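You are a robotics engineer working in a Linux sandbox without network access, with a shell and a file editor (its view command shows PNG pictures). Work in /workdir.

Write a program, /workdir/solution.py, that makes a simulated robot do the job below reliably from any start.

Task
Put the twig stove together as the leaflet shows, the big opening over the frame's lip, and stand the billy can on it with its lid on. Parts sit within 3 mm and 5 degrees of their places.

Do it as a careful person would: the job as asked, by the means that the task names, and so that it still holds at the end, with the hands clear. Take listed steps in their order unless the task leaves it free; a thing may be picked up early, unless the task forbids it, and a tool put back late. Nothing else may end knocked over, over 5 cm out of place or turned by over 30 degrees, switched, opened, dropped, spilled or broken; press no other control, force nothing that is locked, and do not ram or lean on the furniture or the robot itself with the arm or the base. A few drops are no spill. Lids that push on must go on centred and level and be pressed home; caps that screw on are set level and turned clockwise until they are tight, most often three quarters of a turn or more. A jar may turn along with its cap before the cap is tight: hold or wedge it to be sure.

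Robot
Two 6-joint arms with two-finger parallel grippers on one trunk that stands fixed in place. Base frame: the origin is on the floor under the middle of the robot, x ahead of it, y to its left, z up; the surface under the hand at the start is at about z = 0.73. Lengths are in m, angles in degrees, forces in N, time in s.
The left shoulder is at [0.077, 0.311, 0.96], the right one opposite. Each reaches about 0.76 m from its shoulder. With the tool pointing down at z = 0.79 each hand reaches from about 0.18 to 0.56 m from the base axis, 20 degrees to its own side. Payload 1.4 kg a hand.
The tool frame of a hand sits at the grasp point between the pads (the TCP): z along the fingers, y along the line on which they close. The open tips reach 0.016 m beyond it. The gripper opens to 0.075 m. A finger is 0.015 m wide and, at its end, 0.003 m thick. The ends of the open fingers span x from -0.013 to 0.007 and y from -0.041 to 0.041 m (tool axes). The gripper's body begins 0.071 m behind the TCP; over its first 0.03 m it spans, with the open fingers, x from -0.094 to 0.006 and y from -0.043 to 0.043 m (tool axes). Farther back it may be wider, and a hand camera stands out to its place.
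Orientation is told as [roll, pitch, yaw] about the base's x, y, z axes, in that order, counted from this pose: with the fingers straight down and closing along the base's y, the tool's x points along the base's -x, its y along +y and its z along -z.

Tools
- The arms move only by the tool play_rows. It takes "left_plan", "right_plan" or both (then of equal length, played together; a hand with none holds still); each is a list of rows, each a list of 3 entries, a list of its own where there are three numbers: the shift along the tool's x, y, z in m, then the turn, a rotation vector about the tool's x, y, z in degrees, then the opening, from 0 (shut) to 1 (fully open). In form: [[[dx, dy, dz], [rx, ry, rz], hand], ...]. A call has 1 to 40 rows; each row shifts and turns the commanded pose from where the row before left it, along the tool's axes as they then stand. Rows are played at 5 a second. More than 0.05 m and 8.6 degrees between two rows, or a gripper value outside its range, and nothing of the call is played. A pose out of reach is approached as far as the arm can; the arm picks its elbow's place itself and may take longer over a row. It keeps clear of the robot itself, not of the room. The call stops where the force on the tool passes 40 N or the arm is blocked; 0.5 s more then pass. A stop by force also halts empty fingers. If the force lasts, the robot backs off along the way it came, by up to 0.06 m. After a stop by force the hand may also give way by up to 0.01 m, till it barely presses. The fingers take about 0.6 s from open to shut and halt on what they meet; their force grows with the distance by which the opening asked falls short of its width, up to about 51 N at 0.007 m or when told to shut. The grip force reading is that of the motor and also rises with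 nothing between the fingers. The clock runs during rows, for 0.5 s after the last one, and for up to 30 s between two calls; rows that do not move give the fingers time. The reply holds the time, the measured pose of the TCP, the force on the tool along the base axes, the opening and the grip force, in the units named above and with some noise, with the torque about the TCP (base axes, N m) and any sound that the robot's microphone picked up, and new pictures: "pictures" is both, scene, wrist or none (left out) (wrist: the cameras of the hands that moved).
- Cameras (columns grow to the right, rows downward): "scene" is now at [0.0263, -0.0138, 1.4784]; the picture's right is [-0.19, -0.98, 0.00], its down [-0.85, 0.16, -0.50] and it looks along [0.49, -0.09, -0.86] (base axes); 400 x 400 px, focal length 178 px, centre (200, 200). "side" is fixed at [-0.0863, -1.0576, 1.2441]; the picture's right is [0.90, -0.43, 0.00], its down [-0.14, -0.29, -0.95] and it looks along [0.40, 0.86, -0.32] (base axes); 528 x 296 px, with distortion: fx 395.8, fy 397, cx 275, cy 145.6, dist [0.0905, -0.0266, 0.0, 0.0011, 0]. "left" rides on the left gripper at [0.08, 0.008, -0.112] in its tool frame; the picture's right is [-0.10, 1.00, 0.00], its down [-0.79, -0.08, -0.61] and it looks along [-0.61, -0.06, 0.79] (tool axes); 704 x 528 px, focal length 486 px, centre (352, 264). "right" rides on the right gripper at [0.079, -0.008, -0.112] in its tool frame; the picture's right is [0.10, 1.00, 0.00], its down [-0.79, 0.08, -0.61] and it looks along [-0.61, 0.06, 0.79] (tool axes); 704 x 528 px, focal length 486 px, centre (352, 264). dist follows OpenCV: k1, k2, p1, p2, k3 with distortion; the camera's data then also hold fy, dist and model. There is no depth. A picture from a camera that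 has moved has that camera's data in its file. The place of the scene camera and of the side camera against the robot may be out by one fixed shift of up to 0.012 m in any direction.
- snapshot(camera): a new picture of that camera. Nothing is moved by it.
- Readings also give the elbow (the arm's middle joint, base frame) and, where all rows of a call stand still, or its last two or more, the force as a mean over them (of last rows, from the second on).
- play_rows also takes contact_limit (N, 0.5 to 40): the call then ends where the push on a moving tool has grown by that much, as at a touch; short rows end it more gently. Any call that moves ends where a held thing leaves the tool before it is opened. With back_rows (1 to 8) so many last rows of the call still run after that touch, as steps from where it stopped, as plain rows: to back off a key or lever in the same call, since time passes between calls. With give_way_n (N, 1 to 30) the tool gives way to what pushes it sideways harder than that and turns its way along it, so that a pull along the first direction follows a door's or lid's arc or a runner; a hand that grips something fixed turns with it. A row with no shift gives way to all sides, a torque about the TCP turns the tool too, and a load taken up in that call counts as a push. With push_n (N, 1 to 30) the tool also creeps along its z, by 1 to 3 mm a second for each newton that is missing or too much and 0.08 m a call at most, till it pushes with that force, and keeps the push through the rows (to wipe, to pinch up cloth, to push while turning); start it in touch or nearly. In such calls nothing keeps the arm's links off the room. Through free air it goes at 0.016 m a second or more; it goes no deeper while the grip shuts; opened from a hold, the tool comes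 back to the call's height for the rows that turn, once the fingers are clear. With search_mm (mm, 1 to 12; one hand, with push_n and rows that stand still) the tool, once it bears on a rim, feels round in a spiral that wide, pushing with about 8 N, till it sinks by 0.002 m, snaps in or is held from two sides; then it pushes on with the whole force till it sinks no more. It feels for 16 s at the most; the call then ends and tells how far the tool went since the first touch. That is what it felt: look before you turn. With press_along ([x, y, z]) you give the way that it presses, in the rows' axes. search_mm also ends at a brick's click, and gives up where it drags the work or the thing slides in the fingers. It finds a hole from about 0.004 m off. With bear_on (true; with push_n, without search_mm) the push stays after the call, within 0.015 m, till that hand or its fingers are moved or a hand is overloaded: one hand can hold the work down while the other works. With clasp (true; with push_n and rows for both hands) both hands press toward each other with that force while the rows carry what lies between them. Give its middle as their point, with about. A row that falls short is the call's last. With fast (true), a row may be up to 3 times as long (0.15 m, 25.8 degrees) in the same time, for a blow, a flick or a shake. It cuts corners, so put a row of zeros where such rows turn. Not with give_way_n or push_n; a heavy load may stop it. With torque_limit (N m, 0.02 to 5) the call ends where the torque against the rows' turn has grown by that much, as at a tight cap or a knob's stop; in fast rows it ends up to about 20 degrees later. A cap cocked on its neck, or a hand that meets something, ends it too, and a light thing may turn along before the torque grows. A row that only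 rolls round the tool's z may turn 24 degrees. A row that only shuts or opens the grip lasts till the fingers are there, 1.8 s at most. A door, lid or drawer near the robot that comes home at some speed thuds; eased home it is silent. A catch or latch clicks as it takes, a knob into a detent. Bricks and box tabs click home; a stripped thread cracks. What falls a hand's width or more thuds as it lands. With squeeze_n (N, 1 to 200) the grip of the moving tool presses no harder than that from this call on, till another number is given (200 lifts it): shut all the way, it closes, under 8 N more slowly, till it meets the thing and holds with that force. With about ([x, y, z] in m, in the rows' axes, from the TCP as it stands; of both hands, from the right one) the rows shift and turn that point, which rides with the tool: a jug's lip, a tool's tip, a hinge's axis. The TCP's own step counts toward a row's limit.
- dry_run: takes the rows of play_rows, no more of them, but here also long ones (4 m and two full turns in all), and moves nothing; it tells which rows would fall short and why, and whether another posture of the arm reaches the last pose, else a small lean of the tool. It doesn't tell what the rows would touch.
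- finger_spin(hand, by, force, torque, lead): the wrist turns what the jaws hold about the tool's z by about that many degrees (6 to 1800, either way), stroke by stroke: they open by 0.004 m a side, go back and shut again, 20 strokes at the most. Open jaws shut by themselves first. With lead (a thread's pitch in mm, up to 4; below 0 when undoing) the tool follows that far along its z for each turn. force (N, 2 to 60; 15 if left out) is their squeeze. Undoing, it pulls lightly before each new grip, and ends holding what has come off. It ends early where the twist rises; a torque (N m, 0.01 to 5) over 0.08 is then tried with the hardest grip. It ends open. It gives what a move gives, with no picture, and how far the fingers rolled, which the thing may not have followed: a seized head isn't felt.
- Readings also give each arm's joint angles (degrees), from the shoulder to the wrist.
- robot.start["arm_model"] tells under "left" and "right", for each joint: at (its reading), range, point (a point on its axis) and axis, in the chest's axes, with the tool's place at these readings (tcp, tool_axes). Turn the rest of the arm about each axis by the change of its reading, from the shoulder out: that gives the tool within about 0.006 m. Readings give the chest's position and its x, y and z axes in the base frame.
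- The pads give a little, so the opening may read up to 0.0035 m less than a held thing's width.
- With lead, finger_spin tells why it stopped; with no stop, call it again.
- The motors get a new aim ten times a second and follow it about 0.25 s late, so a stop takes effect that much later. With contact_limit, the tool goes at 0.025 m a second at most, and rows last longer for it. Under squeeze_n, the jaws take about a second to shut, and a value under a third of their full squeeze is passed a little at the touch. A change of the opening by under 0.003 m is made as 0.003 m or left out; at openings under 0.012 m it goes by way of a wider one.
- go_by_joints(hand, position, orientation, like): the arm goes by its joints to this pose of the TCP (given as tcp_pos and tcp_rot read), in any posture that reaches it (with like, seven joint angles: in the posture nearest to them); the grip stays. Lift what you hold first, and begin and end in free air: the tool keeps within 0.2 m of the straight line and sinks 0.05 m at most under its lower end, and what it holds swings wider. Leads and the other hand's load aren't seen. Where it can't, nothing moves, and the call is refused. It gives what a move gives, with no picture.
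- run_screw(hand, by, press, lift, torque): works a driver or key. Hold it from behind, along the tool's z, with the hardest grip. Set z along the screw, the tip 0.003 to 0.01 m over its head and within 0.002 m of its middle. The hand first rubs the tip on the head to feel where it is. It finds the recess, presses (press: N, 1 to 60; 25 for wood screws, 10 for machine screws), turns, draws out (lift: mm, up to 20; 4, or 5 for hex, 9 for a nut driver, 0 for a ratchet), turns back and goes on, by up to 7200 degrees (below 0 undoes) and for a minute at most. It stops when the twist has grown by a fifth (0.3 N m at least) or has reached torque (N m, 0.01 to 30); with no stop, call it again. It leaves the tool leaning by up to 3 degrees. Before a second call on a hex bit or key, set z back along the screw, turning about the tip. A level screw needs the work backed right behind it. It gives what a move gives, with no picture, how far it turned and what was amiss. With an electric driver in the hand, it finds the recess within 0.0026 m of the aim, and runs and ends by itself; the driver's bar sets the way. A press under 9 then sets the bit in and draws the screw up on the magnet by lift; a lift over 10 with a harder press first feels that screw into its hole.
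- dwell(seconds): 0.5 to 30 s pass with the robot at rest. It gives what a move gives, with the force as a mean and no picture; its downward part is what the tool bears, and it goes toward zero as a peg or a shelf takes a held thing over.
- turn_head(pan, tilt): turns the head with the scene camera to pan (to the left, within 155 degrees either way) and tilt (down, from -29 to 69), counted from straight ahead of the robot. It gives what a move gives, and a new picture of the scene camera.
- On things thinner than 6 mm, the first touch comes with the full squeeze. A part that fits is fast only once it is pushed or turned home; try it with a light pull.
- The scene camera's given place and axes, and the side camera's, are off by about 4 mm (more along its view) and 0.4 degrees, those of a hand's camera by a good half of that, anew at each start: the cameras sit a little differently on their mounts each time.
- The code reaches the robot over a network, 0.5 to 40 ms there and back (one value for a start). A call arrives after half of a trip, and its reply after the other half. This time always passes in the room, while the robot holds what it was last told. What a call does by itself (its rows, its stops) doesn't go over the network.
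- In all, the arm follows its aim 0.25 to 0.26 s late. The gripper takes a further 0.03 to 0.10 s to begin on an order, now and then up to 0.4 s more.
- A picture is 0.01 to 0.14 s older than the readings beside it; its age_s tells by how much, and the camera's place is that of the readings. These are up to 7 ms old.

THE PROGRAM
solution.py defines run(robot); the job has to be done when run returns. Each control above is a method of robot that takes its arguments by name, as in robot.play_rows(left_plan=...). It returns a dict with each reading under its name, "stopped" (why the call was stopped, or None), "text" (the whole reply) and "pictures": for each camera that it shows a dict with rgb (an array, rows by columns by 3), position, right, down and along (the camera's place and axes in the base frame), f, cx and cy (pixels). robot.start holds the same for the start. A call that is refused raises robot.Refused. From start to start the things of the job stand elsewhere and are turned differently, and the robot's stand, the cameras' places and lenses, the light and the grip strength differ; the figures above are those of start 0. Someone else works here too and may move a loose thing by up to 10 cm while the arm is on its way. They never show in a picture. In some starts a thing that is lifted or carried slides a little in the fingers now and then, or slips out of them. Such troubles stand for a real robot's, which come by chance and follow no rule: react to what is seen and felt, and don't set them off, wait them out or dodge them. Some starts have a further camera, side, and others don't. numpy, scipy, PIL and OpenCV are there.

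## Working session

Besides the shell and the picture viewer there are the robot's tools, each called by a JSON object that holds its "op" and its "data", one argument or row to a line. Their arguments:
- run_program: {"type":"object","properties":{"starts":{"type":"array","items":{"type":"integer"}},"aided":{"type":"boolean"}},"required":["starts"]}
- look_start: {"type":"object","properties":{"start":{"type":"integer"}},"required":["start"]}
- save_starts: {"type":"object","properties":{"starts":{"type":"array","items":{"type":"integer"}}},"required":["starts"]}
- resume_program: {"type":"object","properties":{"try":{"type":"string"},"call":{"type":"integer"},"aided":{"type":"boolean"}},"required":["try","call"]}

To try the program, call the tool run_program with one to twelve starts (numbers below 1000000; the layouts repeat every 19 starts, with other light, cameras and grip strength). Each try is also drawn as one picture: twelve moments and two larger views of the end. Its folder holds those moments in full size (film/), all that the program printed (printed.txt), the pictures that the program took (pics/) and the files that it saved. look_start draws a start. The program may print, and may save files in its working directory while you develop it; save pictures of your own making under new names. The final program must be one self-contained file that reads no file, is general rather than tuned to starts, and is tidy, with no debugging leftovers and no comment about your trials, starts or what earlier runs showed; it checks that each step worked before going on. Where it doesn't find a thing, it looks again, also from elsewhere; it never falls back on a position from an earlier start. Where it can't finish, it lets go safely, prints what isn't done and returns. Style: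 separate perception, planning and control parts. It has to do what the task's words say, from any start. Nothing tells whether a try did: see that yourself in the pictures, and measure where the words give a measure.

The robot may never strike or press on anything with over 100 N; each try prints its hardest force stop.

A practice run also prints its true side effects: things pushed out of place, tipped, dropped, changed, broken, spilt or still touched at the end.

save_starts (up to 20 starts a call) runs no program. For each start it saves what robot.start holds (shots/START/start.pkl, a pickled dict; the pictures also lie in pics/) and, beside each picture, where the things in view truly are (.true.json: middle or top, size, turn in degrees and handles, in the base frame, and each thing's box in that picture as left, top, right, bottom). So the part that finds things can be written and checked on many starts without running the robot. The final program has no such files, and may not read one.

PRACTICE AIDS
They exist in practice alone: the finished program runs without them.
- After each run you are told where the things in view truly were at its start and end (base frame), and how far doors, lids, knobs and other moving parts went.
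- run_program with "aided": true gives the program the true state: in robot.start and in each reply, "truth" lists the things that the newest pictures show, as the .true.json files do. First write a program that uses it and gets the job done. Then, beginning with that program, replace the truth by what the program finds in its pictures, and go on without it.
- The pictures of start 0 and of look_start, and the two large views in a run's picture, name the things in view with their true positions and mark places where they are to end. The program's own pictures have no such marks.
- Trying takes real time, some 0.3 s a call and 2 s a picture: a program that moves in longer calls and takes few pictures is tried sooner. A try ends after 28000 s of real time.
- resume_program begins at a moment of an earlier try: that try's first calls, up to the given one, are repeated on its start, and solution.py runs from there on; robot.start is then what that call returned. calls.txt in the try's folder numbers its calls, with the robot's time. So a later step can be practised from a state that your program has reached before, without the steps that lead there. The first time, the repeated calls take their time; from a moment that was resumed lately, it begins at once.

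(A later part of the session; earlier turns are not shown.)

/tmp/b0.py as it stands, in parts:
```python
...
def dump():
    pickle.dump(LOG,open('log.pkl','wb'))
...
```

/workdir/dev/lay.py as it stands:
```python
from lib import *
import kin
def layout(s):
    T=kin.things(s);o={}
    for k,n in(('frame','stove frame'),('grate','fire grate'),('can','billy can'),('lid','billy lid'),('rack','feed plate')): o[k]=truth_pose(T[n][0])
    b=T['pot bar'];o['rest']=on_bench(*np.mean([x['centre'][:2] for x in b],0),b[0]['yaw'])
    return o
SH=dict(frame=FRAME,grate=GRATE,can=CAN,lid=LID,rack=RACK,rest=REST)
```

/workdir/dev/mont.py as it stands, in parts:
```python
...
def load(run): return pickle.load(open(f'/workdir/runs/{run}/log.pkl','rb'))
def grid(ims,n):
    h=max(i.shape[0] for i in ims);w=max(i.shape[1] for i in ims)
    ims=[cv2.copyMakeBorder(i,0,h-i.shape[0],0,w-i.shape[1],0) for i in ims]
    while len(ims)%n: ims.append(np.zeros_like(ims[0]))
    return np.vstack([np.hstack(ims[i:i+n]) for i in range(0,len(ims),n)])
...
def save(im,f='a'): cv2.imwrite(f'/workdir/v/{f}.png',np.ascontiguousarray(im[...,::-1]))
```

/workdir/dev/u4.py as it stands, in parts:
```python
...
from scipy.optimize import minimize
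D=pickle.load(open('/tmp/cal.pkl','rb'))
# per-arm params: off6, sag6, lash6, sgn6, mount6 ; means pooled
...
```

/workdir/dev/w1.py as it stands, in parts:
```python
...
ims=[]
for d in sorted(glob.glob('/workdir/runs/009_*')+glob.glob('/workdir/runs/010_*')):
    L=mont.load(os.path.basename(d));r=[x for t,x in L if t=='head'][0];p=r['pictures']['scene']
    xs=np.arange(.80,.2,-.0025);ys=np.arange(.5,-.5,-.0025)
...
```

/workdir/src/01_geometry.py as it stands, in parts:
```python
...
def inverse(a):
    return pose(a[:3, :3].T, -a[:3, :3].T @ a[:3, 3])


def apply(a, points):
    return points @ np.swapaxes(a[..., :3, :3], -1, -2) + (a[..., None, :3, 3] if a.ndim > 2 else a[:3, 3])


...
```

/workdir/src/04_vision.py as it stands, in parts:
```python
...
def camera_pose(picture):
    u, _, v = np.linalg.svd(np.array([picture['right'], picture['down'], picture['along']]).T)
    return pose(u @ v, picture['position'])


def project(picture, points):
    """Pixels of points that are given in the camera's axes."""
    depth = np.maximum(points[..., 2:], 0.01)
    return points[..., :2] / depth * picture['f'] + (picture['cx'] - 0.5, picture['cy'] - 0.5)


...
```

View /workdir/v/a.png

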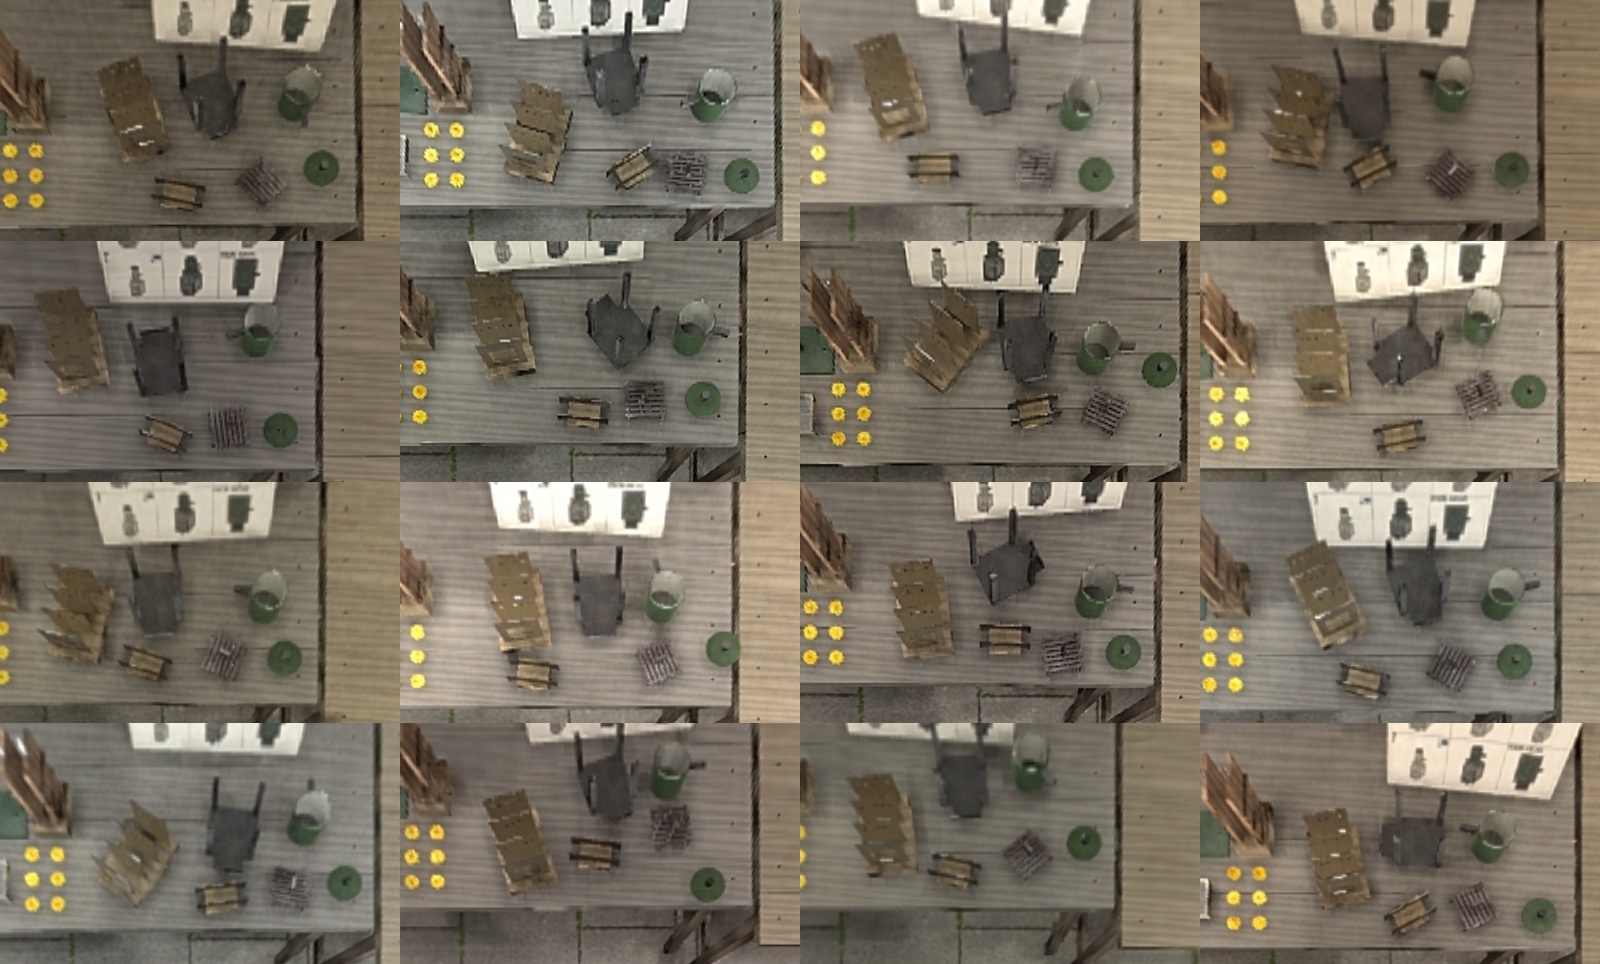

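```bash
cd /workdir/dev; cat > w2.py <<'E'
from lay import *
import os
np.set_printoptions(precision=2)
D=[]
for d in sorted(glob.glob('/workdir/runs/009_*')+glob.glob('/workdir/runs/010_*')):
    L=mont.load(os.path.basename(d));r=[x for t,x in L if t=='head'][0];p=r['pictures']['scene'];s=int(d.split('start')[1])
    D.append((s,p,layout(s%19)))
pickle.dump(D,open('/tmp/heads.pkl','wb'))
CELL=.005
xs=np.arange(.2,.8,CELL);ys=np.arange(-.5,.5,CELL)
def rect(p,h):
    P=np.stack(np.broadcast_arrays(xs[:,None],ys[None],BENCH_Z+h),-1)
    g=project(p,apply(inverse(camera_pose(p)),P)).astype(np.float32)
    im=np.log(cv2.remap(p['rgb'].astype(np.float32),g,None,cv2.INTER_LINEAR)+8)
    f=np.stack([im.mean(2),im[...,0]-im[...,1],im[...,1]-im[...,2]],-1)
    return f-np.median(f[20:90,30:170].reshape(-1,3),0)
for k,h,r in(('frame',.012,.05),('grate',.017,.045),('can',.035,.035),('lid',.008,.04),('rack',.04,.055),('rest',.016,.035)):
    v=[]
    for s,p,o in D:
        f=rect(p,h);m=np.hypot(xs[:,None]-o[k][0,3],ys[None]-o[k][1,3])<r
        v.append(np.r_[f[m].mean(0),f[m].std(0)])
    print(k,np.mean(v,0),np.std(v,0))
ims=[np.hstack([np.clip(128+rect(p,.02)[::-1,::-1,c]*g,0,255) for c,g in((0,150),(1,400),(2,400))]) for s,p,o in D[:16]]
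mont.save(np.repeat(mont.grid([i.astype(np.uint8)[...,None].repeat(3,2) for i in ims],2),1,0))
E
python3 w2.py
```

```text
frame [-0.41 -0.01 -0.04  0.08  0.01  0.02] [0.04 0.   0.   0.03 0.   0.  ]
grate [-0.29  0.04 -0.03  0.23  0.03  0.02] [0.07 0.01 0.01 0.07 0.01 0.01]
can [-0.26 -0.08  0.08  0.27  0.07  0.07] [0.09 0.03 0.02 0.06 0.02 0.02]
lid [-0.33 -0.18  0.18  0.15  0.05  0.06] [0.04 0.01 0.01 0.04 0.01 0.01]
rack [-0.21  0.08  0.18  0.13  0.02  0.05] [0.04 0.   0.01 0.04 0.   0.01]
rest [-0.19  0.08  0.16  0.26  0.03  0.07] [0.06 0.01 0.02 0.07 0.01 0.02]
```

View /workdir/v/a.png

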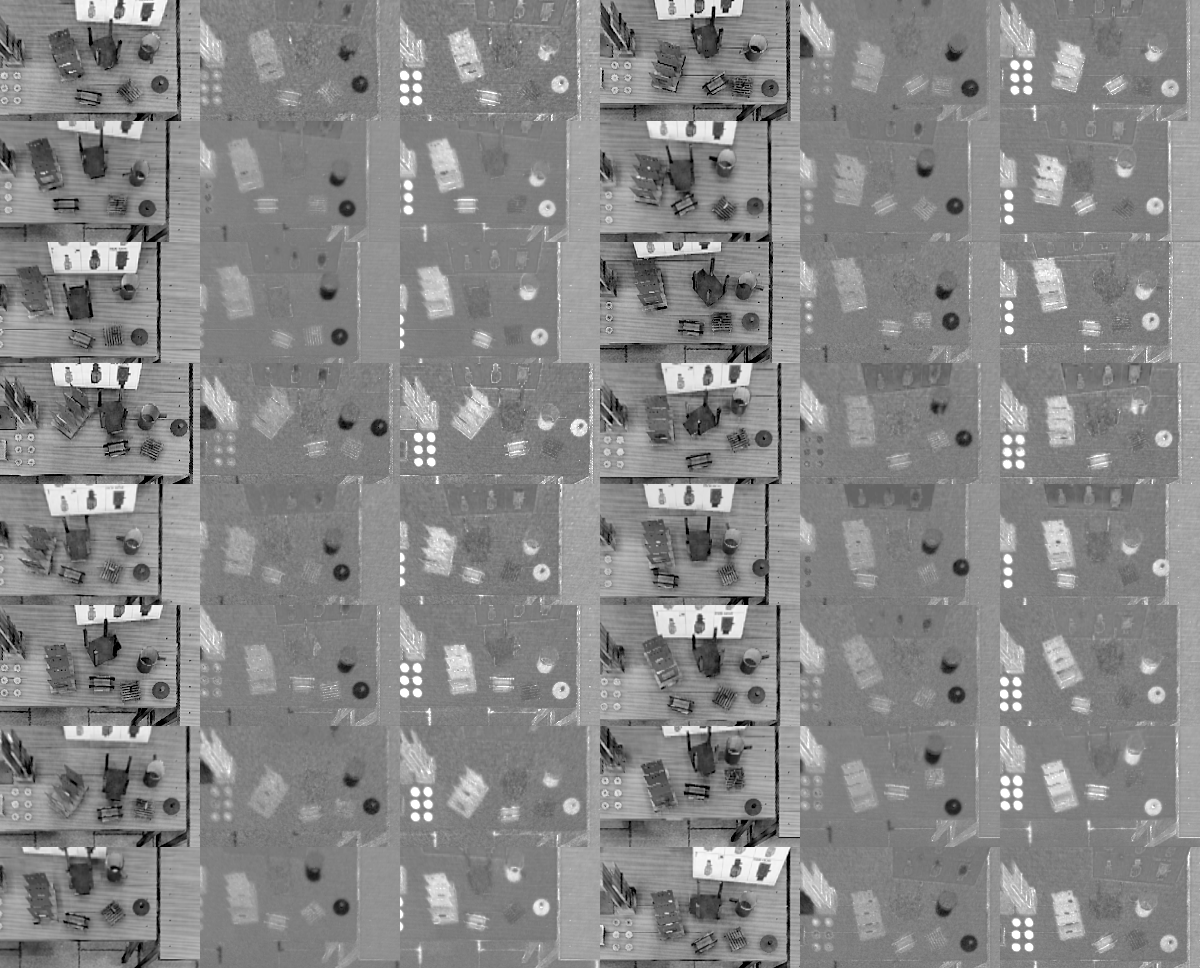

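```bash
cd /workdir; cat > src/05_survey.py <<'E'


# ======================================================================================================
# Perception: likely places of a thing in the head camera's picture
# ======================================================================================================

Tint = namedtuple('Tint', 'mean scatter')            # log brightness, red over green, green over blue
Blob = namedtuple('Blob', 'tint height radius')

BENCH_TINT = Tint((0, 0, 0), (0.13, 0.017, 0.022))
IRON = Tint((-0.42, -0.01, -0.04), (0.13, 0.017, 0.025))
RUST = Tint((-0.29, 0.04, -0.03), (0.14, 0.02, 0.025))
TAN = Tint((-0.21, 0.08, 0.17), (0.2, 0.03, 0.06))
GREEN = Tint((-0.35, -0.16, 0.16), (0.22, 0.07, 0.07))

CELL = 5 * MM
BENCH_GRID = np.stack(np.meshgrid(np.arange(0.2, 0.8, CELL), np.arange(-0.56, 0.5, CELL), indexing='ij'), -1)


def tint_share(picture, tints, height):
    """For each cell of the bench, how well the colour at that height over it matches one of the tints."""
    points = np.dstack([BENCH_GRID, np.full(BENCH_GRID.shape[:2], BENCH_Z + height)])
    pixels = project(picture, apply(inverse(camera_pose(picture)), points)).astype(np.float32)
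    image = cv2.remap(picture['rgb'].astype(np.float32), pixels, None, cv2.INTER_LINEAR)
    red, green, blue = np.moveaxis(np.log(cv2.GaussianBlur(image, (0, 0), 1) + 8), -1, 0)
    colour = np.dstack([(red + green + blue) / 3, red - green, green - blue])
    colour -= np.median(colour[(abs(BENCH_GRID - (0.48, 0)) < (0.17, 0.35)).all(-1)], 0)

    def likeness(tint):
        return np.exp(-0.5 * (((colour - tint.mean) / tint.scatter) ** 2).sum(-1))

    own = np.max([likeness(tint) for tint in tints], 0)
    return own / (own + likeness(BENCH_TINT) + 0.03)


def likely_places(picture, blob, tints, taken, count=4):
    """Bench points at which a blob of these tints stands out, best first; taken are (point, radius) to skip."""
    share = tint_share(picture, tints, blob.height)
    distance = np.hypot(*np.mgrid[-30:31, -30:31]) * CELL
    disc, ring = distance < blob.radius, abs(distance - 1.5 * blob.radius - 10 * MM) < 10 * MM
    score = cv2.filter2D(share, -1, disc / disc.sum() - ring / ring.sum())
    places, taken = [], list(taken)
    for _ in range(count):
        for point, radius in taken:
            score[np.linalg.norm(BENCH_GRID - point, axis=-1) < radius] = -1
        places.append(BENCH_GRID[np.unravel_index(score.argmax(), score.shape)])
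        taken = [(places[-1], 1.5 * blob.radius)]
    return places
E
cd dev; cat > w3.py <<'E'
from lay import *
D=pickle.load(open('/tmp/heads.pkl','rb'))
B=dict(frame=Blob(IRON,.012,.062),lid=Blob(GREEN,.008,.045),can=Blob(GREEN,.012,.042),rack=Blob(TAN,.04,.08),rest=Blob(TAN,.016,.04),grate=Blob(RUST,.017,.05))
R=dict(frame=.09,lid=.07,can=.07,rack=.12,rest=.07,grate=.07)
E={k:[] for k in B}
for s,p,o in D:
    taken=[];out=f'{s} '
    for k,b in B.items():
        c=likely_places(p,b,[b.tint],taken);e=np.array(c)-o[k][:2,3];n=np.linalg.norm(e,axis=1);i=n.argmin()
        out+=f'{k} #{i} {e[i]*1000}  ';E[k].append(e[i]*1000);taken.append((o[k][:2,3],R[k]))
    print(out.replace('.   ','').replace('   ',' '))
for k in E: print(k,np.mean(E[k],0),np.std(E[k],0))
E
sed -i 's/^D=pickle/np.set_printoptions(precision=0)\nD=pickle/' w3.py; python3 w3.py
```

```text
19 frame #0 [-10.  -4.]  lid #0 [2. 6.]  can #0 [-3. 10.]  rack #0 [ 4. 10.]  rest #0 [-5.  5.]  grate #0 [-1.  7.]  
20 frame #0 [-24.  -9.]  lid #0 [0. 1.]  can #0 [-8.  2.]  rack #0 [ 0. -3.]  rest #0 [-2. -2.]  grate #0 [ 3. 10.]  
21 frame #0 [-151.]  lid #0 [ 2. 11.]  can #0 [-12.  11.]  rack #0 [-8. -5.]  rest #0 [2. 3.]  grate #0 [-2.  2.]  
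22 frame #0 [-202.]  lid #0 [9. 1.]  can #0 [2. 4.]  rack #0 [ 8. -3.]  rest #0 [ 8. -7.]  grate #0 [2. 2.]  
23 frame #0 [1. 1.]  lid #0 [-9.  2.]  can #0 [-288.]  rack #0 [-25. -11.]  rest #0 [-17.  -1.]  grate #0 [-16.  -1.]  
24 frame #0 [16. -1.]  lid #0 [ 4. -3.]  can #0 [-5.  1.]  rack #0 [-7. -9.]  rest #0 [5. 1.]  grate #0 [ 4. -6.]  
25 frame #0 [-20. -15.]  lid #0 [  6. -11.]  can #0 [-1. -1.]  rack #0 [  0. -22.]  rest #0 [  6. -15.]  grate #0 [ 0. -6.]  
26 frame #0 [-181.]  lid #0 [-10.  -1.]  can #0 [-195.]  rack #0 [-2. -9.]  rest #0 [-10.  -7.]  grate #0 [-11.  -1.]  
27 frame #0 [-11.  -2.]  lid #0 [ 6. -3.]  can #0 [-2.  0.]  rack #0 [  9. -15.]  rest #0 [  2. -10.]  grate #0 [ 4. -4.]  
28 frame #0 [-17.  -2.]  lid #0 [-2. 10.]  can #0 [-15.  15.]  rack #0 [6. 6.]  rest #0 [-5.  4.]  grate #0 [-1. 13.]  
29 frame #0 [11.  1.]  lid #0 [5. 9.]  can #0 [-1.  8.]  rack #0 [15.  3.]  rest #0 [3. 8.]  grate #0 [6. 1.]  
31 frame #0 [-26.  -5.]  lid #0 [-155.]  can #0 [-199.]  rack #0 [-4. 11.]  rest #0 [-135.]  grate #0 [-149.]  
32 frame #0 [-274.]  lid #0 [-3.  6.]  can #0 [-168.]  rack #0 [ -2. -10.]  rest #0 [-9.  1.]  grate #0 [-5.  7.]  
34 frame #0 [-17.  -3.]  lid #0 [ 8. 12.]  can #0 [-7. 13.]  rack #0 [7. 7.]  rest #0 [-1. 10.]  grate #0 [ 2. 13.]  
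35 frame #0 [-113.]  lid #0 [1. 9.]  can #0 [-117.]  rack #0 [ 3. -5.]  rest #0 [-4.  5.]  grate #0 [-3.  4.]  
36 frame #0 [-3. 10.]  lid #0 [-2.  5.]  can #0 [-127.]  rack #0 [ 1. -1.]  rest #0 [-7.  0.]  grate #0 [-2.  3.]  
frame [-12.  -1.] [12.  5.]
lid [0. 4.] [7. 6.]
can [-10.   7.] [8. 4.]
rack [ 0. -4.] [9. 9.]
rest [-3. -0.] [7. 6.]
grate [-2.  3.] [6. 6.]
```

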